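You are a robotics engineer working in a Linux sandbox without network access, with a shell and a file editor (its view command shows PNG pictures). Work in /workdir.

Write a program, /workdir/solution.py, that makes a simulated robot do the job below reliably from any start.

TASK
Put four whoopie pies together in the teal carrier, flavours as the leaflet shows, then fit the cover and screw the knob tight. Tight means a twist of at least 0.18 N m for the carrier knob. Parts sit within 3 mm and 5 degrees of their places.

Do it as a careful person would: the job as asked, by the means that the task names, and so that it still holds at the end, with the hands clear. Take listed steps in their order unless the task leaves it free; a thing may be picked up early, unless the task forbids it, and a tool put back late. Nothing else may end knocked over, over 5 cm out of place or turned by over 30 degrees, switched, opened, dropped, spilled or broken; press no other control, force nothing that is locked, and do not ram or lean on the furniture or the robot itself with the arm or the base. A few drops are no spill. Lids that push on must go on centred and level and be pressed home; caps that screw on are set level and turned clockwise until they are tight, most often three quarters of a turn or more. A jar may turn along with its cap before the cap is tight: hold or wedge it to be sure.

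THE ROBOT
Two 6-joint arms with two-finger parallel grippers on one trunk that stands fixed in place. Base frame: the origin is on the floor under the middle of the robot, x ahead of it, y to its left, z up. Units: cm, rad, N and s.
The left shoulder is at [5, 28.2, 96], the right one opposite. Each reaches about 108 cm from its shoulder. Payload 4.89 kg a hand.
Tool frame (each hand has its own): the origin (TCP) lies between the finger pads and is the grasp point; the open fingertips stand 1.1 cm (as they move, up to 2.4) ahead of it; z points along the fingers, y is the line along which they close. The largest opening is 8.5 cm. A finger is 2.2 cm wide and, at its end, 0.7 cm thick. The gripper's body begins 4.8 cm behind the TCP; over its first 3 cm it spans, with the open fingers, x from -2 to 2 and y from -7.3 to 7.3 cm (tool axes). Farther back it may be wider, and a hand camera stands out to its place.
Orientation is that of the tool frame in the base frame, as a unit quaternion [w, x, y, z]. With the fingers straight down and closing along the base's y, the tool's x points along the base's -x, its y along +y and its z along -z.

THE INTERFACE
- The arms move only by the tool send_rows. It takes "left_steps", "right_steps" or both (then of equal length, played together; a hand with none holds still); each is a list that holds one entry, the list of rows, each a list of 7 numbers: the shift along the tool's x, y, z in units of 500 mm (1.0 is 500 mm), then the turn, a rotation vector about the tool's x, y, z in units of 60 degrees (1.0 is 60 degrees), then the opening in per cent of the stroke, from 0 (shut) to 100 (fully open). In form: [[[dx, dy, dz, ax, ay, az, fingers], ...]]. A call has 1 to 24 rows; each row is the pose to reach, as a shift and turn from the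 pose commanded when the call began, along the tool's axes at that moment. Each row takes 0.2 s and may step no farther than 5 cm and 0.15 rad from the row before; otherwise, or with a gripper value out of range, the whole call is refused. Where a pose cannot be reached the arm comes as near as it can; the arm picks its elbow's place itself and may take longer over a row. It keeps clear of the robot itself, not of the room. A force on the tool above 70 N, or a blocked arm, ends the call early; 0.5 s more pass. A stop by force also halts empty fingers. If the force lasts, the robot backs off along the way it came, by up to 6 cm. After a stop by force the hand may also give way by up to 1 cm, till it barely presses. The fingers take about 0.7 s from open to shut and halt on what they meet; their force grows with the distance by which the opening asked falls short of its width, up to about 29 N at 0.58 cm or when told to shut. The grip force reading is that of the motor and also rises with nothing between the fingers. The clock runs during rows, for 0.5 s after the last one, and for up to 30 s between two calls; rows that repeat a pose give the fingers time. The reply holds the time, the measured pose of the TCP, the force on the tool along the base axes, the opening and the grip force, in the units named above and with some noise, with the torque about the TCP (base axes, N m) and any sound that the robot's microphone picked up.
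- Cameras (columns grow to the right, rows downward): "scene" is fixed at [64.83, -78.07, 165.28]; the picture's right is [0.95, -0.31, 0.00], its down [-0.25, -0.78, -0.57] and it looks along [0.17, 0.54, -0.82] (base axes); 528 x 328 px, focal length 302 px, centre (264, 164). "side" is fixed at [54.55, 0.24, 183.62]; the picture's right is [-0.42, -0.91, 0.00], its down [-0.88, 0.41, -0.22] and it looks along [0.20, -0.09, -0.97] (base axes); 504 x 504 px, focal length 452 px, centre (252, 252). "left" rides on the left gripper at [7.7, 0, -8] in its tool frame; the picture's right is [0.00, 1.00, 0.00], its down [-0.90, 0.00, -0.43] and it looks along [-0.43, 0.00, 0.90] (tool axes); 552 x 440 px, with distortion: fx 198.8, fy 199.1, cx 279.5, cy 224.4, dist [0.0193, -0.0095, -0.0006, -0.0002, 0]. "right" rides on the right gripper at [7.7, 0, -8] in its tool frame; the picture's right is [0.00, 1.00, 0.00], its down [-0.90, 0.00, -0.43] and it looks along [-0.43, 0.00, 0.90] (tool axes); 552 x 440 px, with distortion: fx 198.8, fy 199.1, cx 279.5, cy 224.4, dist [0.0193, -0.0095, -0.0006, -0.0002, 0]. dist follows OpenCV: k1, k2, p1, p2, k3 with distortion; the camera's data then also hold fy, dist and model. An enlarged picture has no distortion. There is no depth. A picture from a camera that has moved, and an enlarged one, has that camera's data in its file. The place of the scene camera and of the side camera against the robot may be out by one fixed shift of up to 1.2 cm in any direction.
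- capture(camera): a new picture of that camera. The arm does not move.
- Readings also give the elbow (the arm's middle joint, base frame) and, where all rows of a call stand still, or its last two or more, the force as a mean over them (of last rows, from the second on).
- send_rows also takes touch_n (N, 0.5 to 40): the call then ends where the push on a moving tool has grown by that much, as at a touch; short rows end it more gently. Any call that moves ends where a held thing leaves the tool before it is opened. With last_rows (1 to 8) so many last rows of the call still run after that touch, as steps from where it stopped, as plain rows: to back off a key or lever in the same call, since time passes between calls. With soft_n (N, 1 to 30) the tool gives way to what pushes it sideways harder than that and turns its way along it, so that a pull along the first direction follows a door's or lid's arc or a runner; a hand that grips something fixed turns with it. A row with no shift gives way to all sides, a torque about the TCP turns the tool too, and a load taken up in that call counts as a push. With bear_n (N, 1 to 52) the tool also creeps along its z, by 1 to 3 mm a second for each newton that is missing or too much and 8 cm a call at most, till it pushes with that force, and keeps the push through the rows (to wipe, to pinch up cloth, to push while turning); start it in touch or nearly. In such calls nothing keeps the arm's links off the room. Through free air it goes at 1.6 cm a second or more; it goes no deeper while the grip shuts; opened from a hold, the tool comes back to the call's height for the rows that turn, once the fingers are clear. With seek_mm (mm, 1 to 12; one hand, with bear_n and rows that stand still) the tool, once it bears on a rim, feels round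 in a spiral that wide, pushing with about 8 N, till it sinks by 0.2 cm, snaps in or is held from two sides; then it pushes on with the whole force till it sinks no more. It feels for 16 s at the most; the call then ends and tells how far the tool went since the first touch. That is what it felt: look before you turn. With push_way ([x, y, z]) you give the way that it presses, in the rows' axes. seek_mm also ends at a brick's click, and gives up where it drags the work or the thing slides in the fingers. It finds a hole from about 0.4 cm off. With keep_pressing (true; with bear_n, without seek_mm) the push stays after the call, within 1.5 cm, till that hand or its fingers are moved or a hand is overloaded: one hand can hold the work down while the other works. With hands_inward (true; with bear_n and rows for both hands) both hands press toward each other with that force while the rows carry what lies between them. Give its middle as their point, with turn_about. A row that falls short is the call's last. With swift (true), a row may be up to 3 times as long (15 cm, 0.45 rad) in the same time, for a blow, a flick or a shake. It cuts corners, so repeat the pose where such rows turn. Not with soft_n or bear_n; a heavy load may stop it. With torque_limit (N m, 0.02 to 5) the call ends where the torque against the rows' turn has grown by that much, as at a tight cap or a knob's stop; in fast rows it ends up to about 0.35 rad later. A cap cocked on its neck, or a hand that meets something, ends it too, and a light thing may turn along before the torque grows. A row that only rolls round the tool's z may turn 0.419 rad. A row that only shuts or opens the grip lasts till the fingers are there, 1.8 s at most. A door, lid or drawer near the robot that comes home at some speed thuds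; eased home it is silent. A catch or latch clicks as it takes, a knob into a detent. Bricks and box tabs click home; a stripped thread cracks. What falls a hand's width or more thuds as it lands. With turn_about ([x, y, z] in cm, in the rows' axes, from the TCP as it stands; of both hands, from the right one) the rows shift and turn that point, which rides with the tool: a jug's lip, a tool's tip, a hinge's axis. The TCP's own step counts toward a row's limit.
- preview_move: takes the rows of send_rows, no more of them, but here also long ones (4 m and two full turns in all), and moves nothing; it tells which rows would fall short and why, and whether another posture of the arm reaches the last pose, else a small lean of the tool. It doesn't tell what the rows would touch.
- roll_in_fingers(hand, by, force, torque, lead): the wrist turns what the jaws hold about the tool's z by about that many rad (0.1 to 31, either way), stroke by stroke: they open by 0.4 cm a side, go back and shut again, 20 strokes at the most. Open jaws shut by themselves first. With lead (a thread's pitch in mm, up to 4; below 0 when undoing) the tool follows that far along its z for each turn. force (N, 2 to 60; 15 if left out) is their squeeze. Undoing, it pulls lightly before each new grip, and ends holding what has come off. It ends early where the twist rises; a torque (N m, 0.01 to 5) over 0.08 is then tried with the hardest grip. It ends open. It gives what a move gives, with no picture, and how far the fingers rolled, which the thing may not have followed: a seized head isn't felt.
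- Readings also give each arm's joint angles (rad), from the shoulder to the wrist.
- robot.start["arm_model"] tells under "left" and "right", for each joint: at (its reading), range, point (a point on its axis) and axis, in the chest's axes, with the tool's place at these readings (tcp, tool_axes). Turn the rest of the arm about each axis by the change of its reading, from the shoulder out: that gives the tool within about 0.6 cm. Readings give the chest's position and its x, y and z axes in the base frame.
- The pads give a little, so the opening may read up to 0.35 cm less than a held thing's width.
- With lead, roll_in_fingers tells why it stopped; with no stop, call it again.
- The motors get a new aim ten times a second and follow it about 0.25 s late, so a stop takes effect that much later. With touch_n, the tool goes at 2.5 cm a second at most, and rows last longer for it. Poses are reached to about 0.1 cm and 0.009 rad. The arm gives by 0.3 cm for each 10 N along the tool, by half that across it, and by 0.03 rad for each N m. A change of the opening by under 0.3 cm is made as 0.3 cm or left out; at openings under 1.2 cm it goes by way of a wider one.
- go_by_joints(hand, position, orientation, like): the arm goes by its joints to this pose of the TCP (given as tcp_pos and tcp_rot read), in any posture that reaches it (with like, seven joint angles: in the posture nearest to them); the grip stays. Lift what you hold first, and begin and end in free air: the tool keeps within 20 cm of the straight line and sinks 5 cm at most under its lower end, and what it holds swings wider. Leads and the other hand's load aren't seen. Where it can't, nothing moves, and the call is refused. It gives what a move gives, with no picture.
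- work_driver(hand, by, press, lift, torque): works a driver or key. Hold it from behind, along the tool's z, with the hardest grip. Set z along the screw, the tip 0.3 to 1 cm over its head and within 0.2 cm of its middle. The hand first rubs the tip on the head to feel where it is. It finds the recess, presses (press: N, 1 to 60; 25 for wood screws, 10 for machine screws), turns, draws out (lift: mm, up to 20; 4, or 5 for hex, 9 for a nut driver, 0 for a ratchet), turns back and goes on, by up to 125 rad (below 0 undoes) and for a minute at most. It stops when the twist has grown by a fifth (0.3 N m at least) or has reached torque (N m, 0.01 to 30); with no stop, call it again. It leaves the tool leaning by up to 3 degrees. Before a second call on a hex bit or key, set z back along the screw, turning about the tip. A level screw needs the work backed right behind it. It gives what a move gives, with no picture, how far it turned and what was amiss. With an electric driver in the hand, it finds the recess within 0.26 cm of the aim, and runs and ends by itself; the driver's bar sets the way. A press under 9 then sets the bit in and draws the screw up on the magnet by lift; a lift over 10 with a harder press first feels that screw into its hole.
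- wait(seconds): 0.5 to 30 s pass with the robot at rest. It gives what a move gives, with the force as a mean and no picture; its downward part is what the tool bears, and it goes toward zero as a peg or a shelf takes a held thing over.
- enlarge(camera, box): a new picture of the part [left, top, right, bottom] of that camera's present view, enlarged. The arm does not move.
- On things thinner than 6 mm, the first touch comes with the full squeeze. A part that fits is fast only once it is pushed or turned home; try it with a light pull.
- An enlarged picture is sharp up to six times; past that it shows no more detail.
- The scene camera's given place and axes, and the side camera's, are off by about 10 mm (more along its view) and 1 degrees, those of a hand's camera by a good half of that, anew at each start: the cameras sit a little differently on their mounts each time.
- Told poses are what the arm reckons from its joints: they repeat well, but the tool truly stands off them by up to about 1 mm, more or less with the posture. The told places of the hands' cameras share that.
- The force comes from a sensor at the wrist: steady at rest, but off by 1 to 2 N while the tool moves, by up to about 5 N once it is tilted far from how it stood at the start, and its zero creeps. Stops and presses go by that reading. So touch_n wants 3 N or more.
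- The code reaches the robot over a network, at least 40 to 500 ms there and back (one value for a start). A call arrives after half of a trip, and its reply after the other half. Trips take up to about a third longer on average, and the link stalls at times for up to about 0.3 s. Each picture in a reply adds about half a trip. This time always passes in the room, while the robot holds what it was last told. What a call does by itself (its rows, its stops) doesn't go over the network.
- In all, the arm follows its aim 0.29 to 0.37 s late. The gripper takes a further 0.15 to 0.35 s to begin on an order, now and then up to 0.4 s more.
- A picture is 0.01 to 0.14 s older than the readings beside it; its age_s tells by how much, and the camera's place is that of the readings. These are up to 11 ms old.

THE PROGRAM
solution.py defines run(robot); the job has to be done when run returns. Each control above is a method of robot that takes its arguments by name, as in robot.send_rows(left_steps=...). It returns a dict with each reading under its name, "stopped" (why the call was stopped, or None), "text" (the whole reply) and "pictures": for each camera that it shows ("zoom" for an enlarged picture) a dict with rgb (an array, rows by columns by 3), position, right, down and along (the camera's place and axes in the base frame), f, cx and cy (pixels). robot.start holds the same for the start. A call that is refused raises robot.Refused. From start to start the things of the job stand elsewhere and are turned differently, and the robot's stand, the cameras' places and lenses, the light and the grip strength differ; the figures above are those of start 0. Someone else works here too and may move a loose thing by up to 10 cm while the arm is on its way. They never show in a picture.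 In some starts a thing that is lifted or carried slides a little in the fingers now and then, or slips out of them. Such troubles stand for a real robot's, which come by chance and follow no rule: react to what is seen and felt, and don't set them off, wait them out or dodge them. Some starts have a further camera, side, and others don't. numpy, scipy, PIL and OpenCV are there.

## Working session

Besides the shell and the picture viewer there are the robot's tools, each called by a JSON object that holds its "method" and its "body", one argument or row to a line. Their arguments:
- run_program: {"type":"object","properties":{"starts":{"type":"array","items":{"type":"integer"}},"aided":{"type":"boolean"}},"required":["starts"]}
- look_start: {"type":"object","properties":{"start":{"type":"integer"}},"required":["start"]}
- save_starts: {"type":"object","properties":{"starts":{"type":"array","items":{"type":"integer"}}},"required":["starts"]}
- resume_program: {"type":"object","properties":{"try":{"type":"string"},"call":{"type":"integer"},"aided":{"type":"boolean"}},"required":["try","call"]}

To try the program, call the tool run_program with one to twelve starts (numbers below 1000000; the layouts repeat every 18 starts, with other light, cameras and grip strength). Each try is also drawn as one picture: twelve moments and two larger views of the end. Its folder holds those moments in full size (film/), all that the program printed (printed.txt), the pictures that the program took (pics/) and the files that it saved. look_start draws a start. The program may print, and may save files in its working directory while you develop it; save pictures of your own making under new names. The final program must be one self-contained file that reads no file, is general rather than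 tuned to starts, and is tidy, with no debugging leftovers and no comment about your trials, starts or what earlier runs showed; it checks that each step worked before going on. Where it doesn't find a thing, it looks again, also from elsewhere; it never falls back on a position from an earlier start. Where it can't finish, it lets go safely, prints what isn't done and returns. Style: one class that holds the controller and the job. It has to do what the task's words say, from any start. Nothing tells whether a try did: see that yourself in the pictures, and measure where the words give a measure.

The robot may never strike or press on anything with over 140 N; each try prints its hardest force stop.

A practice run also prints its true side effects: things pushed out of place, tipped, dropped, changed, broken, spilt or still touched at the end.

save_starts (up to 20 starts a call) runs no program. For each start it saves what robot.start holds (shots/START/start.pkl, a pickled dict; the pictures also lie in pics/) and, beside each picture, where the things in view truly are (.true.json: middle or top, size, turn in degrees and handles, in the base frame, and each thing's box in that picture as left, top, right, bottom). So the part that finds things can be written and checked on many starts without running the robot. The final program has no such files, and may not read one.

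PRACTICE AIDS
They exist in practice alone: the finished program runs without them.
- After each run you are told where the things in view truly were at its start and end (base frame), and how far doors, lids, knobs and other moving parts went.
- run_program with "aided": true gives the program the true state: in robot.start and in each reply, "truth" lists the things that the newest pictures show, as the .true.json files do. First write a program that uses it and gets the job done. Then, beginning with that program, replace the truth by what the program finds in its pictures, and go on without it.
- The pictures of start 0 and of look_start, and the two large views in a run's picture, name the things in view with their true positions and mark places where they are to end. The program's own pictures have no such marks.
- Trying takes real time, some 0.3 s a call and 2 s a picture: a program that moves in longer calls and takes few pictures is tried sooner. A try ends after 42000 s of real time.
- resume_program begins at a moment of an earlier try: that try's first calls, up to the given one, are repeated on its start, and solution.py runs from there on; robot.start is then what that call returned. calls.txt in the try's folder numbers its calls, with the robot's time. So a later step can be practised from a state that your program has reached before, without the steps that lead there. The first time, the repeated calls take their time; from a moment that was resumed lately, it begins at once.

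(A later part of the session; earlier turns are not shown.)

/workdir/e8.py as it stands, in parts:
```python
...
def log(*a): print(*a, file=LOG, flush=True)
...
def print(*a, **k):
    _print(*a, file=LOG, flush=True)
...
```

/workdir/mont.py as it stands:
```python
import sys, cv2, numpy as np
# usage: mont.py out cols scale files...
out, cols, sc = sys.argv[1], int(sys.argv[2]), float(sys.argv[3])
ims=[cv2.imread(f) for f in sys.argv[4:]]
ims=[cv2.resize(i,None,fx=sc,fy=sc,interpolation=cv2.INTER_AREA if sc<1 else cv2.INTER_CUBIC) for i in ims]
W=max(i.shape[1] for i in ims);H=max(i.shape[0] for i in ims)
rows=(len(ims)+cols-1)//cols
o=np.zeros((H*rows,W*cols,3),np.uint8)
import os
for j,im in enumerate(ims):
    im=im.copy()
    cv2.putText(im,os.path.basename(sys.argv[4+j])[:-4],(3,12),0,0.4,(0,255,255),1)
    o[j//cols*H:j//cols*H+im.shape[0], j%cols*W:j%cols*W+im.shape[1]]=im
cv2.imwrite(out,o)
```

{"method": "run_program", "body": {
  "starts": [1,3,5,7,9,10,13,15],
  "aided": true
}}

```text
start 1: the program ran to its end; ended at 500 s after 295 calls; force stops 0; side effects: pie low2 broken; picture: runs/011_start1/film.png
truly, at the start (base frame, cm): pie carrier middle [84.8, -7.7, 78.8], turned -96.0 degrees; chocolate cake cap middle [74.5, 14.4, 75.3], turned 174.0 degrees; marshmallow filling middle [85.7, -30.2, 75.0], turned -97.0 degrees; chocolate cake cap middle [75.4, 23.0, 75.3], turned -96.0 degrees; red velvet cake cap middle [65.9, 15.4, 75.3], turned -146.0 degrees; marshmallow filling middle [68.1, -36.3, 75.0], turned -97.0 degrees; red velvet cake cap middle [84.0, 22.0, 75.3], turned -26.0 degrees; chocolate cake cap middle [76.3, 31.5, 75.3], turned -106.0 degrees; mint filling middle [69.0, -28.3, 75.0], turned -97.0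 degrees; chocolate cake cap middle [67.8, 32.5, 75.3], turned 44.0 degrees; vanilla cake cap middle [66.9, 23.9, 75.3], turned -66.0 degrees; strawberry filling middle [77.2, -29.3, 75.0], turned -97.0 degrees; vanilla cake cap middle [83.0, 13.5, 75.3], turned 114.0 degrees; carrier cover middle [80.7, -46.1, 78.3], turned -97.0 degrees; carrier knob middle [84.9, 30.6, 75.9], turned -96.0 degrees; cake tray middle [75.4, 23.0, 74.5], turned -96.0 degrees
truly, at the end (base frame, cm): pie carrier middle [84.8, -7.7, 78.8], turned -96.0 degrees; chocolate cake cap middle [88.6, -12.3, 76.3], turned 152.0 degrees; marshmallow filling middle [81.0, -3.1, 76.0], turned -126.0 degrees; chocolate cake cap middle [63.0, 13.1, 76.6], turned -101.0 degrees; red velvet cake cap middle [80.2, -11.4, 76.3], turned -132.0 degrees; marshmallow filling middle [80.0, -11.4, 77.8], turned -83.0 degrees; red velvet cake cap middle [80.3, -11.4, 79.4], turned -12.0 degrees; chocolate cake cap middle [63.2, 13.4, 75.0], turned -108.0 degrees; mint filling middle [87.4, -12.2, 77.8], turned -124.0 degrees; chocolate cake cap middle [80.8, -3.2, 77.6], turned 25.0 degrees; vanilla cake cap middle [88.7, -3.3, 76.5], turned -60.0 degrees; strawberry filling middle [91.4, -6.5, 76.9], turned -91.0 degrees; vanilla cake cap middle [89.4, -3.7, 79.1], turned 121.0 degrees; carrier cover middle [84.8, -7.6, 78.5], turned -97.0 degrees; carrier knob middle [88.4, -7.1, 82.5], turned 129.0 degrees; cake tray middle [75.5, 23.1, 74.5], turned -96.0 degrees

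start 3: the program ran to its end; ended at 485 s after 314 calls; force stops 0; side effects: pie high3 on the floor; pie low0 broken; pie low2 broken; picture: runs/011_start3/film.png
truly, at the start (base frame, cm): pie carrier middle [82.8, -12.9, 78.8], turned -79.0 degrees; chocolate cake cap middle [82.4, 10.2, 75.3], turned -176.0 degrees; marshmallow filling middle [91.6, -37.7, 75.0], turned -97.0 degrees; chocolate cake cap middle [81.8, 18.8, 75.3], turned -86.0 degrees; red velvet cake cap middle [73.8, 9.6, 75.3], turned -136.0 degrees; marshmallow filling middle [74.0, -43.7, 75.0], turned -97.0 degrees; red velvet cake cap middle [90.3, 19.5, 75.3], turned -16.0 degrees; chocolate cake cap middle [81.1, 27.4, 75.3], turned -96.0 degrees; mint filling middle [74.9, -35.7, 75.0], turned -97.0 degrees; chocolate cake cap middle [72.5, 26.7, 75.3], turned 54.0 degrees; vanilla cake cap middle [73.2, 18.2, 75.3], turned -56.0 degrees; strawberry filling middle [83.2, -36.7, 75.0], turned -97.0 degrees; vanilla cake cap middle [91.0, 10.9, 75.3], turned 124.0 degrees; carrier cover middle [86.7, -53.5, 78.3], turned -97.0 degrees; carrier knob middle [89.7, 28.1, 75.9], turned -86.0 degrees; cake tray middle [81.8, 18.8, 74.5], turned -86.0 degrees
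truly, at the end (base frame, cm): pie carrier middle [82.8, -12.8, 78.8], turned -79.0 degrees; chocolate cake cap middle [66.4, 3.3, 74.9], turned 169.0 degrees; marshmallow filling middle [91.6, -37.7, 75.0], turned -97.0 degrees; chocolate cake cap middle [68.9, 6.3, 76.4], turned -92.0 degrees; red velvet cake cap middle [79.4, -18.0, 76.3], turned -104.0 degrees; marshmallow filling middle [74.1, -44.0, 74.9], turned -96.0 degrees; red velvet cake cap middle [63.6, 10.6, 74.9], turned -168.0 degrees; chocolate cake cap middle [63.8, 5.3, 75.5], turned -109.0 degrees; mint filling middle [75.0, -36.1, 74.9], turned -97.0 degrees; chocolate cake cap middle [71.4, 6.3, 76.9], turned 52.0 degrees; vanilla cake cap middle [72.0, 15.8, 75.3], turned -59.0 degrees; strawberry filling middle [83.1, -36.8, 74.9], turned -97.0 degrees; vanilla cake cap middle [29.8, -13.3, 0.9], turned 118.0 degrees; carrier cover middle [86.7, -53.6, 78.3], turned -97.0 degrees; carrier knob middle [73.8, 9.6, 75.9], turned -85.0 degrees; filling tray middle [83.9, -48.4, 74.5], turned -97.0 degrees

start 5: the program ran to its end; ended at 483 s after 330 calls; force stops 0; side effects: none; picture: runs/011_start5/film.png
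truly, at the start (base frame, cm): pie carrier middle [81.0, -13.7, 78.8], turned -89.0 degrees; chocolate cake cap middle [77.9, 4.1, 75.3], turned -180.0 degrees; marshmallow filling middle [81.9, -31.7, 75.0], turned -84.0 degrees; chocolate cake cap middle [77.8, 12.7, 75.3], turned -90.0 degrees; red velvet cake cap middle [69.3, 4.0, 75.3], turned -140.0 degrees; marshmallow filling middle [66.0, -41.4, 75.0], turned -84.0 degrees; red velvet cake cap middle [86.4, 12.7, 75.3], turned -20.0 degrees; chocolate cake cap middle [77.8, 21.3, 75.3], turned -100.0 degrees; mint filling middle [65.2, -33.4, 75.0], turned -84.0 degrees; chocolate cake cap middle [69.2, 21.2, 75.3], turned 50.0 degrees; vanilla cake cap middle [69.2, 12.6, 75.3], turned -60.0 degrees; strawberry filling middle [73.4, -32.6, 75.0], turned -84.0 degrees; vanilla cake cap middle [86.5, 4.1, 75.3], turned 120.0 degrees; carrier cover middle [80.5, -48.2, 78.3], turned -84.0 degrees; carrier knob middle [86.4, 21.3, 75.9], turned -90.0 degrees; filling tray middle [76.7, -43.8, 74.5], turned -84.0 degrees
truly, at the end (base frame, cm): pie carrier middle [80.9, -13.7, 78.8], turned -89.0 degrees; chocolate cake cap middle [85.9, -17.8, 76.5], turned 166.0 degrees; marshmallow filling middle [76.7, -9.6, 77.8], turned -102.0 degrees; chocolate cake cap middle [85.5, -17.8, 79.5], turned -103.0 degrees; red velvet cake cap middle [77.1, -18.0, 76.3], turned -119.0 degrees; marshmallow filling middle [77.2, -18.1, 77.8], turned -61.0 degrees; red velvet cake cap middle [77.5, -18.0, 79.4], turned 6.0 degrees; chocolate cake cap middle [76.6, -9.5, 76.3], turned -119.0 degrees; mint filling middle [85.7, -17.9, 78.0], turned -97.0 degrees; chocolate cake cap middle [76.6, -9.6, 79.4], turned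 32.0 degrees; vanilla cake cap middle [85.9, -9.3, 76.5], turned -44.0 degrees; strawberry filling middle [85.8, -9.4, 78.0], turned -68.0 degrees; vanilla cake cap middle [85.4, -9.4, 79.6], turned 136.0 degrees; carrier cover middle [80.9, -13.7, 78.5], turned -85.0 degrees; carrier knob middle [80.9, -13.7, 84.6], turned -90.0 degrees; leaflet middle [107.2, -0.6, 87.3], turned -96.0 degrees

start 7: the program ran to its end; ended at 454 s after 284 calls; force stops 0; side effects: pie cream0 broken; pie low2 broken; picture: runs/011_start7/film.png
truly, at the start (base frame, cm): pie carrier middle [80.7, -16.7, 78.8], turned -96.0 degrees; chocolate cake cap middle [80.5, 6.5, 75.3], turned -169.0 degrees; marshmallow filling middle [85.5, -35.5, 75.0], turned -91.0 degrees; chocolate cake cap middle [78.9, 14.9, 75.3], turned -79.0 degrees; red velvet cake cap middle [72.1, 4.9, 75.3], turned -129.0 degrees; marshmallow filling middle [68.5, -43.1, 75.0], turned -91.0 degrees; red velvet cake cap middle [87.4, 16.5, 75.3], turned -9.0 degrees; chocolate cake cap middle [77.3, 23.4, 75.3], turned -89.0 degrees; mint filling middle [68.7, -35.1, 75.0], turned -91.0 degrees; chocolate cake cap middle [68.9, 21.8, 75.3], turned 61.0 degrees; vanilla cake cap middle [70.5, 13.3, 75.3], turned -49.0 degrees; strawberry filling middle [77.0, -35.3, 75.0], turned -91.0 degrees; vanilla cake cap middle [89.0, 8.1, 75.3], turned 131.0 degrees; carrier cover middle [82.0, -51.7, 78.3], turned -91.0 degrees; carrier knob middle [85.8, 25.0, 75.9], turned -79.0 degrees; filling tray middle [78.7, -46.9, 74.5], turned -91.0 degrees
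truly, at the end (base frame, cm): pie carrier middle [80.7, -16.7, 78.8], turned -96.0 degrees; chocolate cake cap middle [84.6, -21.3, 76.3], turned 170.0 degrees; marshmallow filling middle [77.2, -11.8, 76.0], turned -118.0 degrees; chocolate cake cap middle [84.4, -21.5, 79.4], turned -97.0 degrees; red velvet cake cap middle [76.2, -20.4, 76.3], turned -130.0 degrees; marshmallow filling middle [76.1, -20.5, 77.8], turned -77.0 degrees; red velvet cake cap middle [76.1, -20.4, 79.4], turned 0.0 degrees; chocolate cake cap middle [70.3, 1.7, 75.0], turned -91.0 degrees; mint filling middle [84.5, -21.3, 77.8], turned -113.0 degrees; chocolate cake cap middle [77.5, -11.8, 77.6], turned 35.0 degrees; vanilla cake cap middle [85.4, -12.9, 76.3], turned -40.0 degrees; strawberry filling middle [85.4, -12.9, 77.8], turned -83.0 degrees; vanilla cake cap middle [70.1, 1.2, 76.5], turned 138.0 degrees; carrier cover middle [80.8, -16.6, 78.5], turned -91.0 degrees; carrier knob middle [80.5, -9.9, 82.5], turned -10.0 degrees; cake tray middle [78.8, 14.7, 74.5], turned -79.0 degrees

start 9: the program ran to its end; ended at 623 s after 360 calls; force stops 0; side effects: none; picture: runs/011_start9/film.png
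truly, at the start (base frame, cm): pie carrier middle [78.4, -12.0, 78.8], turned -106.0 degrees; chocolate cake cap middle [81.6, 8.4, 75.3], turned 178.0 degrees; marshmallow filling middle [81.6, -33.0, 75.0], turned -92.0 degrees; chocolate cake cap middle [81.9, 16.9, 75.3], turned -92.0 degrees; red velvet cake cap middle [73.0, 8.7, 75.3], turned -142.0 degrees; marshmallow filling middle [64.5, -40.3, 75.0], turned -92.0 degrees; red velvet cake cap middle [90.5, 16.6, 75.3], turned -22.0 degrees; chocolate cake cap middle [82.2, 25.5, 75.3], turned -102.0 degrees; mint filling middle [64.8, -32.3, 75.0], turned -92.0 degrees; chocolate cake cap middle [73.6, 25.8, 75.3], turned 48.0 degrees; vanilla cake cap middle [73.3, 17.3, 75.3], turned -62.0 degrees; strawberry filling middle [73.1, -32.7, 75.0], turned -92.0 degrees; vanilla cake cap middle [90.2, 8.0, 75.3], turned 118.0 degrees; carrier cover middle [77.8, -49.2, 78.3], turned -92.0 degrees; carrier knob middle [90.8, 25.2, 75.9], turned -92.0 degrees; filling tray middle [74.6, -44.2, 74.5], turned -92.0 degrees
truly, at the end (base frame, cm): pie carrier middle [78.4, -12.0, 78.8], turned -106.0 degrees; chocolate cake cap middle [81.3, -17.2, 76.3], turned 147.0 degrees; marshmallow filling middle [75.4, -6.7, 77.8], turned -128.0 degrees; chocolate cake cap middle [81.3, -17.3, 79.4], turned -123.0 degrees; red velvet cake cap middle [73.1, -14.9, 76.3], turned -138.0 degrees; marshmallow filling middle [73.1, -14.9, 77.8], turned -89.0 degrees; red velvet cake cap middle [73.1, -14.8, 79.4], turned -18.0 degrees; chocolate cake cap middle [75.5, -6.7, 76.3], turned -140.0 degrees; mint filling middle [81.2, -17.2, 77.8], turned -124.0 degrees; chocolate cake cap middle [75.6, -6.8, 79.4], turned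 10.0 degrees; vanilla cake cap middle [83.6, -9.1, 76.3], turned -63.0 degrees; strawberry filling middle [83.6, -9.1, 77.8], turned -94.0 degrees; vanilla cake cap middle [83.6, -9.0, 79.4], turned 117.0 degrees; carrier cover middle [78.4, -12.0, 78.5], turned -92.0 degrees; carrier knob middle [78.4, -12.0, 84.6], turned -93.0 degrees; cake tray middle [81.9, 16.9, 74.5], turned -92.0 degrees

start 10: the program ran to its end; ended at 499 s after 312 calls; force stops 0; side effects: pie high0 broken; pie high2 broken; pie high3 broken; picture: runs/011_start10/film.png
truly, at the start (base frame, cm): pie carrier middle [79.8, -16.4, 78.8], turned -99.0 degrees; chocolate cake cap middle [74.9, 7.7, 75.3], turned 164.0 degrees; marshmallow filling middle [84.5, -35.2, 75.0], turned -87.0 degrees; chocolate cake cap middle [77.2, 16.0, 75.3], turned -106.0 degrees; red velvet cake cap middle [66.6, 10.0, 75.3], turned -156.0 degrees; marshmallow filling middle [68.1, -44.0, 75.0], turned -87.0 degrees; red velvet cake cap middle [85.5, 13.7, 75.3], turned -36.0 degrees; chocolate cake cap middle [79.5, 24.3, 75.3], turned -116.0 degrees; mint filling middle [67.7, -36.0, 75.0], turned -87.0 degrees; chocolate cake cap middle [71.2, 26.6, 75.3], turned 34.0 degrees; vanilla cake cap middle [68.9, 18.3, 75.3], turned -76.0 degrees; strawberry filling middle [76.0, -35.6, 75.0], turned -87.0 degrees; vanilla cake cap middle [83.2, 5.4, 75.3], turned 104.0 degrees; carrier cover middle [82.2, -51.6, 78.3], turned -87.0 degrees; carrier knob middle [87.8, 22.0, 75.9], turned -106.0 degrees
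truly, at the end (base frame, cm): pie carrier middle [79.8, -16.4, 78.8], turned -99.0 degrees; chocolate cake cap middle [83.3, -21.3, 76.3], turned 141.0 degrees; marshmallow filling middle [76.3, -11.6, 77.8], turned -116.0 degrees; chocolate cake cap middle [62.8, 4.1, 76.1], turned -108.0 degrees; red velvet cake cap middle [75.0, -20.0, 76.3], turned -145.0 degrees; marshmallow filling middle [75.0, -20.0, 77.8], turned -76.0 degrees; red velvet cake cap middle [74.9, -20.0, 79.4], turned -25.0 degrees; chocolate cake cap middle [76.2, -11.6, 76.3], turned -144.0 degrees; mint filling middle [83.3, -21.3, 77.8], turned -111.0 degrees; chocolate cake cap middle [65.0, 7.6, 76.7], turned 38.0 degrees; vanilla cake cap middle [67.9, 17.0, 75.3], turned -75.0 degrees; strawberry filling middle [84.7, -12.9, 76.1], turned -79.0 degrees; vanilla cake cap middle [64.2, 6.5, 75.0], turned 105.0 degrees; carrier cover middle [79.7, -16.4, 78.5], turned -87.0 degrees; carrier knob middle [94.1, -24.0, 75.5], turned 174.0 degrees; cake tray middle [75.9, 14.9, 74.5], turned -104.0 degrees

start 13: the program ran to its end; ended at 480 s after 345 calls; force stops 0; side effects: none; picture: runs/011_start13/film.png
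truly, at the start (base frame, cm): pie carrier middle [81.5, -13.2, 78.8], turned -91.0 degrees; chocolate cake cap middle [75.6, 8.0, 75.3], turned 175.0 degrees; marshmallow filling middle [84.9, -33.6, 75.0], turned -90.0 degrees; chocolate cake cap middle [76.4, 16.5, 75.3], turned -95.0 degrees; red velvet cake cap middle [67.0, 8.7, 75.3], turned -145.0 degrees; marshmallow filling middle [68.1, -41.7, 75.0], turned -90.0 degrees; red velvet cake cap middle [84.9, 15.7, 75.3], turned -25.0 degrees; chocolate cake cap middle [77.1, 25.1, 75.3], turned -105.0 degrees; mint filling middle [68.1, -33.7, 75.0], turned -90.0 degrees; chocolate cake cap middle [68.6, 25.9, 75.3], turned 45.0 degrees; vanilla cake cap middle [67.8, 17.3, 75.3], turned -65.0 degrees; strawberry filling middle [76.4, -33.6, 75.0], turned -90.0 degrees; vanilla cake cap middle [84.1, 7.2, 75.3], turned 115.0 degrees; carrier cover middle [81.8, -49.9, 78.3], turned -90.0 degrees; carrier knob middle [85.7, 24.3, 75.9], turned -95.0 degrees; cake tray middle [76.4, 16.5, 74.5], turned -95.0 degrees
truly, at the end (base frame, cm): pie carrier middle [81.5, -13.2, 78.8], turned -91.0 degrees; chocolate cake cap middle [85.7, -17.5, 76.3], turned 159.0 degrees; marshmallow filling middle [77.4, -8.9, 77.8], turned -111.0 degrees; chocolate cake cap middle [85.7, -17.6, 79.4], turned -112.0 degrees; red velvet cake cap middle [77.2, -17.3, 76.3], turned -126.0 degrees; marshmallow filling middle [77.2, -17.3, 77.8], turned -71.0 degrees; red velvet cake cap middle [77.2, -17.3, 79.4], turned -6.0 degrees; chocolate cake cap middle [77.4, -8.8, 76.3], turned -126.0 degrees; mint filling middle [85.7, -17.5, 77.8], turned -106.0 degrees; chocolate cake cap middle [77.3, -8.9, 79.4], turned 24.0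 degrees; vanilla cake cap middle [85.9, -9.0, 76.3], turned -52.0 degrees; strawberry filling middle [85.8, -9.0, 77.8], turned -76.0 degrees; vanilla cake cap middle [85.8, -9.0, 79.4], turned 128.0 degrees; carrier cover middle [81.5, -13.2, 78.5], turned -90.0 degrees; carrier knob middle [81.5, -13.2, 84.6], turned -97.0 degrees; leaflet middle [108.3, -15.2, 87.3], turned -95.0 degrees

start 15: the program ran to its end; ended at 543 s after 341 calls; force stops 0; side effects: none; picture: runs/011_start15/film.png
truly, at the start (base frame, cm): pie carrier middle [81.7, -13.4, 78.8], turned -91.0 degrees; chocolate cake cap middle [81.6, 6.3, 75.3], turned -173.0 degrees; marshmallow filling middle [80.6, -30.9, 75.0], turned -89.0 degrees; chocolate cake cap middle [80.6, 14.8, 75.3], turned -83.0 degrees; red velvet cake cap middle [73.1, 5.2, 75.3], turned -133.0 degrees; marshmallow filling middle [64.0, -39.2, 75.0], turned -89.0 degrees; red velvet cake cap middle [89.2, 15.8, 75.3], turned -13.0 degrees; chocolate cake cap middle [79.6, 23.3, 75.3], turned -93.0 degrees; mint filling middle [63.8, -31.3, 75.0], turned -89.0 degrees; chocolate cake cap middle [71.1, 22.3, 75.3], turned 57.0 degrees; vanilla cake cap middle [72.1, 13.8, 75.3], turned -53.0 degrees; strawberry filling middle [72.1, -31.1, 75.0], turned -89.0 degrees; vanilla cake cap middle [90.2, 7.3, 75.3], turned 127.0 degrees; carrier cover middle [77.9, -47.2, 78.3], turned -89.0 degrees; carrier knob middle [88.1, 24.4, 75.9], turned -83.0 degrees; filling tray middle [74.4, -42.5, 74.5], turned -89.0 degrees
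truly, at the end (base frame, cm): pie carrier middle [81.7, -13.4, 78.8], turned -91.0 degrees; chocolate cake cap middle [86.0, -17.7, 76.3], turned 171.0 degrees; marshmallow filling middle [77.5, -9.0, 77.8], turned -109.0 degrees; chocolate cake cap middle [85.8, -17.7, 79.4], turned -99.0 degrees; red velvet cake cap middle [77.5, -17.5, 76.3], turned -115.0 degrees; marshmallow filling middle [77.4, -17.6, 77.8], turned -70.0 degrees; red velvet cake cap middle [81.6, 5.8, 75.3], turned -5.0 degrees; chocolate cake cap middle [77.5, -9.0, 76.3], turned -115.0 degrees; mint filling middle [85.8, -17.6, 77.8], turned -105.0 degrees; chocolate cake cap middle [77.5, -9.0, 79.4], turned 36.0 degrees; vanilla cake cap middle [86.0, -9.1, 76.3], turned -39.0 degrees; strawberry filling middle [86.0, -9.2, 77.8], turned -75.0 degrees; vanilla cake cap middle [86.0, -9.2, 79.4], turned 142.0 degrees; carrier cover middle [81.7, -13.3, 78.5], turned -89.0 degrees; carrier knob middle [81.7, -13.4, 84.6], turned -81.0 degrees; leaflet middle [109.9, -2.7, 87.3], turned -88.0 degrees
```

```bash
cd /workdir; cat > summ.py <<'E'
import sys,re,numpy as np
for d in sys.argv[1:]:
    print('=====',d); ref=None; head=''
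    for l in open(d+'/log.txt'):
        l=l.rstrip()
        m=re.match(r'\s+(open|grip|up  |up|over|low |low|down|LOST\?) ([\d.]+) \[(.*?)\] tilt (\d+)(.*)',l)
        if m:
            v=np.array(m[3].split(),float)
            if m[1]=='grip': ref=(v,int(m[4]))
            elif m[1]!='open' and ref is not None and (np.linalg.norm(v-ref[0])>0.2 or abs(int(m[4])-ref[1])>2):
                print(head[:40],'|',m[1],m[2],(v-ref[0]).round(1),'tilt',m[4],m[5]); ref=(v,int(m[4]))
        elif l.startswith(('left','right')):
            head=l
            if 'MOVED' in l: print(l)
        elif 'MOVED' in l or 'STOP' in l: print(head[:24],'|',l.replace('STOPPED stopped in ','').split(';')[0][:110])
E
python3 summ.py runs/011_start{1,3}|cut -c1-170 | head -70
```

```text
===== runs/011_start1
right red velvet True [6 | row 3 (right hand): the held thing left the tool
right vanilla True [66.9 | row 5 (right hand): the force on the tool changed by as much as was asked
right vanilla True [66.9 23.9 75.3] | down 105.3 [ 0.1  0.1 -0.1] tilt 174  z 76.6 gap 4.73 3.3 []
left red velvet False [84.  22.  75.3] | low  264.0 [ 0.1  0.  -0.5] tilt 0  z 76.9 gap 4.81 6.0 []
left red velvet False [8 | row 3 (left hand): the force on the tool changed by as much as was asked
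left vanilla False [83.  13.5 75.3] | low  318.7 [-0.  -0.  -0.3] tilt 0  z 76.8 gap 4.81 6.0 []
left vanilla False [83.  | row 3 (left hand): the force on the tool changed by as much as was asked
left chocolate False [67 | row 3 (left hand): the held thing left the tool
left chocolate False [67.8 32.5 75.3] | low  392.7 [0.2 0.1 0.8] tilt 0  z 76.1 gap 4.87 10.3 []
left chocolate False [67 | row 3 (left hand): the force on the tool changed by as much as was asked
left knob False [84.9 30 | row 3 (left hand): the force on the tool changed by as much as was asked
left knob False [84.9 30 | row 15 (right hand): the force on the tool changed by as much as was asked
===== runs/011_start3
left vanilla True [73.2 18.2 75.3] | up   83.6 [-0.  0.  3.] tilt 180  z 75.3 gap 4.61 0.1 []
left vanilla True [73.2 18.2 75.3] | over 85.3 [ 0.6  8.6 -0. ] tilt 180  z 75.3 gap 4.61 0.0 []
left chocolate True [82.4 10.2 75.3] | up   102.6 [ 0. -0.  3.] tilt 180  z 75.3 gap 4.77 4.3 []
left chocolate True [82.4 10.2 75.3] | over 104.4 [-8.6  0.6 -0. ] tilt 180  z 75.3 gap 4.77 3.9 []
left chocolate True [82.4 10.2 75.3] | low  106.7 [ 0.   0.1 -2. ] tilt 180  z 75.3 gap 4.77 4.0 []
left chocolate True [82. | row 3 (left hand): the force on the tool changed by as much as was asked
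right chocolate True [82.4 10.2 75.3] | up   124.0 [-0. -0. 10.] tilt 180  z 75.3 gap 4.61 0.1 []
right chocolate True [82.4 10.2 75.3] | over 127.0 [ 7.2 26.   0.1] tilt 180  z 75.3 gap 4.61 0.1 []
right chocolate True [82.4 10.2 75.3] | LOST? 129.6 [ 0.2 -0.  -0.1] tilt 180  z 75.3 gap 4.61 0.0 []
left chocolate True [81.1 27.4 75.3] | up   143.0 [-0.  0.  3.] tilt 180  z 75.3 gap 4.77 3.6 []
left chocolate True [81.1 27.4 75.3] | over 145.6 [-8.6  0.5 -0.1] tilt 180  z 75.3 gap 4.77 4.0 []
left chocolate True [81.1 27.4 75.3] | low  147.9 [ 0.1 -0.  -1.9] tilt 180  z 75.3 gap 4.77 4.6 []
left chocolate True [81. | row 5 (left hand): the force on the tool changed by as much as was asked
left chocolate True [81.1 27.4 75.3] | down 149.5 [ 0.   0.  -0.3] tilt 180  z 75.3 gap 4.77 3.7 []
right chocolate True [82.4 10.2 75.3] | up   166.9 [-0.  0. 10.] tilt 180  z 75.3 gap 4.61 0.1 []
right chocolate True [82.4 10.2 75.3] | over 169.5 [-1.2 20.3  0.1] tilt 180  z 75.3 gap 4.61 0.0 []
right marsh False [ 74.  -43.7  75. ] | up   184.3 [0.1 0.2 9.7] tilt 0  z 75.0 gap 4.29 0.2 []
right marsh False [ 74.  -43.7  75. ] | over 187.3 [ -1.2 -23.6   0.1] tilt 0  z 75.0 gap 4.29 0.1 []
right straw False [ 83.2 -36.7  75. ] | up   201.2 [0.  0.  9.7] tilt 0  z 75.0 gap 4.32 0.0 []
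right straw False [ 83.2 -36.7  75. ] | over 204.4 [ 14.4 -24.6   0.1] tilt 0  z 75.0 gap 4.32 0.1 []
right mint False [ 74.9 -35.7  75. ] | up   219.2 [0.  0.1 9.6] tilt 0  z 75.0 gap 4.32 0.0 []
right mint False [ 74.9 -35.7  75. ] | over 221.9 [ 11.5 -20.3   0.1] tilt 0  z 75.0 gap 4.32 0.1 []
right marsh False [ 91.6 -37.7  75. ] | up   236.1 [-0.   0.1  9.6] tilt 0  z 75.0 gap 4.32 0.0 []
right marsh False [ 91.6 -37.7  75. ] | over 239.5 [-17.8 -25.8   0.2] tilt 0  z 75.0 gap 4.32 0.1 []
left red velvet False [90.3 19.5 75.3] | up   257.3 [-0.   0.   3.6] tilt 0  z 75.3 gap 4.72 2.7 []
left red velvet False [90.3 19.5 75.3] | over 259.8 [-16.4   9.9  -0. ] tilt 0  z 75.3 gap 4.72 2.9 []
left red velvet False [90.3 19.5 75.3] | low  262.2 [ 0.2  0.3 -2.2] tilt 0  z 75.3 gap 4.8 6.6 []
left red velvet False [9 | row 3 (left hand): the force on the tool changed by as much as was asked
right red velvet False [90.3 19.5 75.3] | up   281.2 [ 0.1 -0.1 10.2] tilt 0  z 75.3 gap 4.64 0.0 []
right red velvet False [90.3 19.5 75.3] | over 285.1 [-7.4 -5.7 -1.1] tilt 180  z 76.3 gap 4.64 0.1 []
left vanilla False [91.  10.9 75.3] | up   301.4 [ 0.  -0.   3.7] tilt 0  z 75.3 gap 4.77 4.0 []
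left vanilla False [91.  10.9 75.3] | over 303.8 [0.5 8.7 0.1] tilt 180  z 75.3 gap 4.77 4.3 []
left vanilla False [91.  10.9 75.3] | low  306.1 [ 0.1  0.3 -2.1] tilt 180  z 75.3 gap 4.83 7.8 []
left vanilla False [91.  | row 3 (left hand): the force on the tool changed by as much as was asked
left vanilla False [91.  10.9 75.3] | down 307.4 [-0.  -0.   0.2] tilt 180  z 75.3 gap 4.8 5.9 []
right vanilla False [91.  10.9 75.3] MOVED part [17.8 -7.3  0. ]
right vanilla False [91.  10.9 75.3] MOV | up   326.1 [ 0.1  0.  10.1] tilt 2  z 78.1 gap 4.64 0.0 []
right vanilla False [91.  10.9 75.3] MOV | over 328.7 [-19.5  18.3  -0. ] tilt 2  z 78.1 gap 4.64 0.0 []
left chocolate False [81.8 18.8 75.3] | low  349.2 [-0.1  0.1 -0. ] tilt 6  z 76.4 gap 4.8 3.8 []
left chocolate False [81 | row 3 (left hand): the force on the tool changed by as much as was asked
right chocolate False [73.9  9.8 76.2] | up   368.4 [ 0.   0.  10.8] tilt 135  z 75.8 gap 4.64 0.1 []
right chocolate False [73.9  9.8 76.2] | over 371.6 [13.1 25.6  0.9] tilt 179  z 75.1 gap 4.64 0.0 []
left chocolate False [72.5 26.9 75.3] | low  393.7 [-0.2  0.3  0.8] tilt 15  z 75.7 gap 4.8 6.7 []
left chocolate False [72 | row 3 (left hand): the force on the tool changed by as much as was asked
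right chocolate False [74.2 10.  76. ] | up   411.5 [ 0.   0.  10.6] tilt 137  z 75.8 gap 4.64 0.0 []
right chocolate False [74.2 10.  76. ] | over 414.1 [ 8.2 18.4  0. ] tilt 137  z 75.8 gap 4.64 0.0 []
left knob False [89.7 28.1 75.9] | up 452.3 [-0.  -0.  10.7] tilt 0  z 78.3 gap 3.04 0.1 []
left knob False [89.7 28.1 75.9] | over 456.2 [ -4.  -40.7  -0.1] tilt 0  z 78.3 gap 3.04 0.0 []
left knob False [89.7 28.1 75.9] | low 459.4 [-0.  0. -7.] tilt 0  z 78.3 gap 3.04 0.0 []
right knob False [73.8  9.6 75.9] | up   477.0 [ 0.  -0.  11.6] tilt 0  z 75.9 gap 2.85 0.0 []
right knob False [73.8  9.6 75.9] | over 479.9 [ 9.  22.3  0.1] tilt 0  z 75.9 gap 2.85 0.0 []
```

```bash
cd /workdir; head -32 runs/011_start3/log.txt | cut -c1-130; echo; sed -n 1,22p runs/011_start1/log.txt | cut -c1-130; python3 mont.py v/a.png 4 0.6 runs/011_start3/0{15,16,17,18,19,20,21,22}*.png
```

```text
right red velvet True [73.8  9.6 75.3] 
     open 56.4 [0.04 0.03 2.12] tilt 180 z 75.3 gap 6.11 0.0 []
     grip 58.1 [-0.05 -0.08  2.23] tilt 180 z 75.3 gap 4.72 3.0 []
     up   60.1 [-0.03 -0.08  2.19] tilt 180 z 85.3 gap 4.72 2.6 []
     over 63.3 [ 0.08 -0.07  2.2 ] tilt 180 z 85.3 gap 4.72 2.9 []
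     low  66.4 [ 0.09 -0.08  2.27] tilt 180 z 77.0 gap 4.72 2.8 []
     down 68.5 [ 0.08 -0.07  2.23] tilt 180 z 76.3 gap 4.72 3.0 []
   err [-0.04 -0.13] [75.4, 77.2] 180
left vanilla True [73.2 18.2 75.3] 
     open 80.4 [ 0.02 -0.05  2.25] tilt 180 z 75.3 gap 6.21 0.6 []
     grip 82.4 [-0.01 -0.06  2.2 ] tilt 180 z 75.3 gap 4.64 0.0 []
     up   83.6 [-0.06 -0.03  5.19] tilt 180 z 75.3 gap 4.61 0.1 []
     over 85.3 [0.54 8.62 5.16] tilt 180 z 75.3 gap 4.61 0.0 []
     LOST? 88.0 [0.55 8.6  5.16] tilt 180 z 75.3 gap 4.61 0.1 []
left chocolate True [82.4 10.2 75.3] 
     open 99.7 [-0.   -0.    2.14] tilt 180 z 75.3 gap 6.08 0.1 []
     grip 101.4 [-0.03 -0.    2.21] tilt 180 z 75.3 gap 4.77 4.2 []
     up   102.6 [-0.01 -0.05  5.17] tilt 180 z 75.3 gap 4.77 4.3 []
     over 104.4 [-8.57  0.55  5.15] tilt 180 z 75.3 gap 4.77 3.9 []
     low  106.7 [-8.55  0.65  3.12] tilt 180 z 75.3 gap 4.77 4.0 []
STOPPED stopped in row 3 (left hand): the force on the tool changed by as much as was asked; the commanded pose now lies on the ro
     down 107.9 [-8.61  0.62  2.98] tilt 180 z 75.3 gap 4.77 3.8 []
   err [8.6 0.6] [74.4, 76.2] 180
right chocolate True [82.4 10.2 75.3] 
     open 120.3 [-0.46  1.47  2.31] tilt 180 z 75.3 gap 6.11 0.1 []
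     grip 122.1 [-0.45  1.47  2.31] tilt 180 z 75.3 gap 4.61 0.1 []
     up   124.0 [-0.47  1.44 12.33] tilt 180 z 75.3 gap 4.61 0.1 []
     over 127.0 [ 6.68 27.45 12.42] tilt 180 z 75.3 gap 4.61 0.1 []
     LOST? 129.6 [ 6.9  27.41 12.37] tilt 180 z 75.3 gap 4.61 0.0 []
left chocolate True [81.1 27.4 75.3] 
     open 140.1 [-0.02 -0.01  2.16] tilt 180 z 75.3 gap 6.08 0.1 []
     grip 141.9 [ 0.   -0.02  2.26] tilt 180 z 75.3 gap 4.77 4.7 []

right red velvet True [65.9 15.4 75.3] 
     open 65.0 [-0.02 -0.    2.14] tilt 180 z 75.3 gap 6.12 0.1 []
STOPPED stopped in row 3 (right hand): the held thing left the tool; the commanded pose is now the measured one
     grip 67.3 [-0.03  0.01  2.13] tilt 180 z 75.3 gap 4.73 2.6 []
     up   69.5 [-0.02  0.01  2.07] tilt 180 z 85.4 gap 4.73 2.6 []
     over 73.0 [-0.07  0.09  2.09] tilt 180 z 85.4 gap 4.73 2.3 []
     low  76.7 [-0.05  0.04  2.09] tilt 180 z 77.1 gap 4.73 2.3 []
     down 79.3 [-0.05  0.04  2.1 ] tilt 180 z 76.3 gap 4.73 2.3 []
   err [0.06 0.08] [75.4, 77.2] 180
right vanilla True [66.9 23.9 75.3] 
     open 91.4 [-0.02  0.01  2.14] tilt 180 z 75.3 gap 6.09 0.1 []
     grip 93.3 [-0.04  0.    2.27] tilt 180 z 75.3 gap 4.73 3.9 []
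     up   95.5 [-0.03 -0.01  2.29] tilt 180 z 85.2 gap 4.73 3.2 []
     over 98.9 [-0.03 -0.01  2.26] tilt 180 z 85.2 gap 4.73 2.8 []
     low  102.8 [0.01 0.   2.31] tilt 180 z 76.9 gap 4.73 3.4 []
STOPPED stopped in row 5 (right hand): the force on the tool changed by as much as was asked; the commanded pose now lies on the r
     down 105.3 [0.04 0.11 2.21] tilt 174 z 76.6 gap 4.73 3.3 []
   err [-0.76  0.62] [75.1, 77.9] 170
right chocolate True [74.5 14.4 75.3] 
     open 116.4 [-0.08  0.02  2.08] tilt 180 z 75.3 gap 6.09 0.1 []
     grip 118.6 [-0.09  0.01  2.23] tilt 180 z 75.3 gap 4.73 4.1 []
     up   120.7 [-0.07  0.03  2.19] tilt 180 z 85.3 gap 4.73 3.7 []
```

View /workdir/v/a.png

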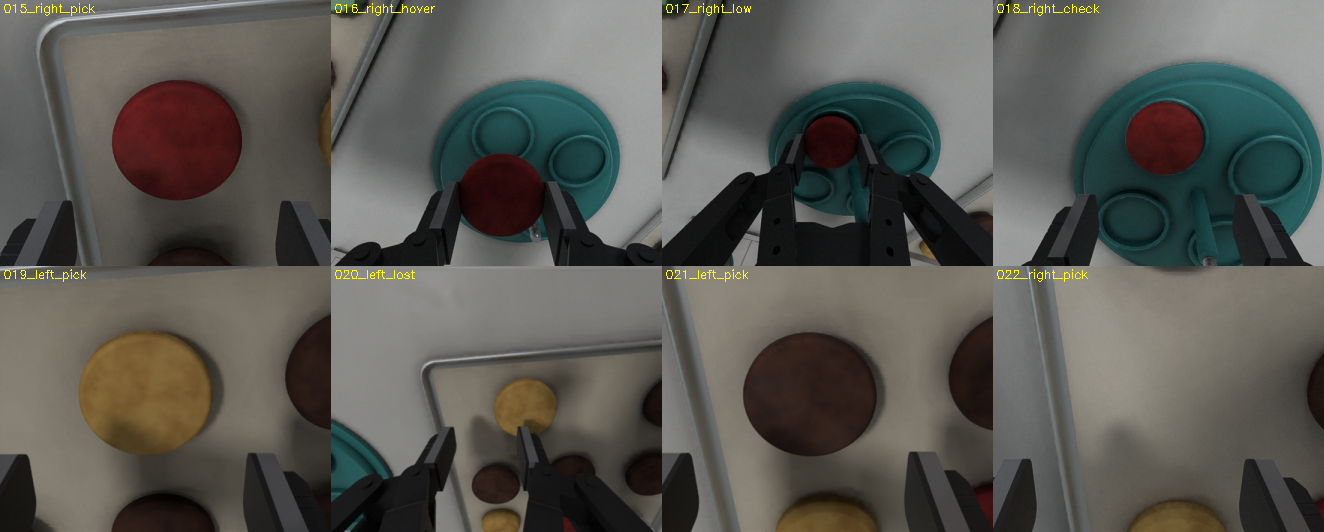

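```bash
cd /workdir; python3 summ.py runs/011_start{5,9,13,15}|grep -v "force on the tool changed"|cut -c1-150 | head -64; python3 summ.py runs/011_start{7,10}|grep -v "force on the tool changed"|cut -c1-150 | grep -A9 =====
```

```text
===== runs/011_start5
right vanilla True [69.2 12.6 75.3] | up   82.9 [-0.   0.   9.9] tilt 180  z 75.3 gap 4.81 3.2 []
right vanilla True [69.2 12.6 75.3] | over 86.1 [-5.  12.6  0. ] tilt 0  z 75.3 gap 4.81 3.2 []
right vanilla True [69.2 12.6 75.3] | low  89.3 [ 0.1 -0.  -8.2] tilt 0  z 75.3 gap 4.81 3.2 []
right vanilla True [69.2 12.6 75.3] | down 91.5 [  4.9 -12.6  -1.7] tilt 180  z 76.3 gap 4.81 3.3 []
===== runs/011_start9
right vanilla True [73.3 17.3 75.3] | up   98.4 [-0.  0. 10.] tilt 180  z 75.3 gap 4.71 4.8 []
right vanilla True [73.3 17.3 75.3] | over 101.8 [-6.3 17.2 -0. ] tilt 0  z 75.3 gap 4.71 4.3 []
right vanilla True [73.3 17.3 75.3] | low  105.8 [ 0.   0.  -8.2] tilt 0  z 75.3 gap 4.71 4.6 []
right vanilla True [73.3 17.3 75.3] | down 108.5 [  6.3 -17.2  -1.7] tilt 180  z 76.3 gap 4.71 4.7 []
===== runs/011_start13
right vanilla True [67.8 17.3 75.3] | up   79.2 [ 0.1  0.  10. ] tilt 180  z 75.3 gap 4.79 4.3 []
right vanilla True [67.8 17.3 75.3] | over 82.5 [-2.3 16.2 -0. ] tilt 0  z 75.3 gap 4.79 3.7 []
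right vanilla True [67.8 17.3 75.3] | low  85.4 [ 0.  -0.  -8.2] tilt 0  z 75.3 gap 4.79 4.7 []
right vanilla True [67.8 17.3 75.3] | down 87.4 [  2.2 -16.2  -1.7] tilt 180  z 76.3 gap 4.83 4.1 []
===== runs/011_start15
right vanilla True [72.1 13.8 75.3] | up   89.8 [ 0. -0. 10.] tilt 180  z 75.3 gap 4.73 2.9 []
right vanilla True [72.1 13.8 75.3] | over 92.9 [-8.  15.1 -0.2] tilt 0  z 75.3 gap 4.73 3.4 []
right vanilla True [72.1 13.8 75.3] | low  96.5 [ 0.  -0.  -8.3] tilt 0  z 75.3 gap 4.73 3.6 []
right vanilla True [72.1 13.8 75.3] | down 99.2 [  8.  -14.9  -1.6] tilt 180  z 76.3 gap 4.76 3.4 []
right mint False [ 63.8  | row 3 (right hand): the held thing left the tool
right red velvet False [73.1  5.3 75.3] | up   312.4 [ 0.  -0.1 10.3] tilt 0  z 75.3 gap 4.6 0.0 []
right red velvet False [73.1  5.3 75.3] | over 315.3 [ 8.4 -0.6 -1. ] tilt 180  z 76.3 gap 4.6 0.0 []
===== runs/011_start7
right vanilla True [70.5 | row 3 (right hand): the held thing left the tool
right vanilla True [70.5 13.3 75.3] | up   85.8 [ 0.   0.  10.1] tilt 180  z 75.3 gap 4.71 3.7 []
right vanilla True [70.5 13.3 75.3] | over 89.3 [-6.8 20.3 -0.1] tilt 0  z 75.3 gap 4.71 3.7 []
right vanilla True [70.5 13.3 75.3] | low  92.9 [ 0.  -0.1 -8.3] tilt 0  z 75.3 gap 4.71 3.3 []
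right vanilla True [70.5 13.3 75.3] | down 95.3 [  6.8 -20.2  -1.7] tilt 180  z 76.3 gap 4.71 3.3 []
right straw False [ 77.  | row 3 (right hand): the held thing left the tool
right marsh False [ 85.5 | row 3 (right hand): the held thing left the tool
left red velvet False [87.4 16.5 75.3] | low  257.7 [ 0.  -0.  -0.3] tilt 1  z 76.8 gap 4.8 5.4 []
left chocolate False [78.9 14.9 75.3] | low  329.8 [-0.   0.2  2.1] tilt 180  z 74.9 gap 4.84 10.5 []
===== runs/011_start10
right vanilla True [68.9 | row 3 (right hand): the held thing left the tool
right vanilla True [68.9 18.3 75.3] | up   91.7 [ 0.2 -0.1 10. ] tilt 180  z 75.3 gap 4.6 0.0 [('heard', 'thud')]
right vanilla True [68.9 18.3 75.3] | over 95.4 [-0.4 18.4 -0. ] tilt 0  z 75.3 gap 4.6 0.0 []
right chocolate True [74.9  7.7 75.3] | up   110.8 [-0.1 -0.  10. ] tilt 180  z 75.3 gap 4.71 3.0 []
right chocolate True [74.9  7.7 75.3] | over 114.3 [19.5 23.2 -0. ] tilt 180  z 75.3 gap 4.71 3.2 []
right chocolate True [74.9  7.7 75.3] | low  117.7 [-0.  -0.1 -8.3] tilt 180  z 75.3 gap 4.71 2.9 []
right chocolate True [74.9  7.7 75.3] | down 120.1 [-19.5 -23.1  -1.6] tilt 180  z 76.3 gap 4.71 3.4 []
left chocolate False [77.2 16.  75.3] | low  347.4 [-0.  -0.  -0.6] tilt 0  z 76.9 gap 4.71 3.3 []
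left chocolate False [77.2 16.  75.3] | down 349.5 [ 0.1  0.  -0.5] tilt 0  z 76.9 gap 4.76 4.0 []
```

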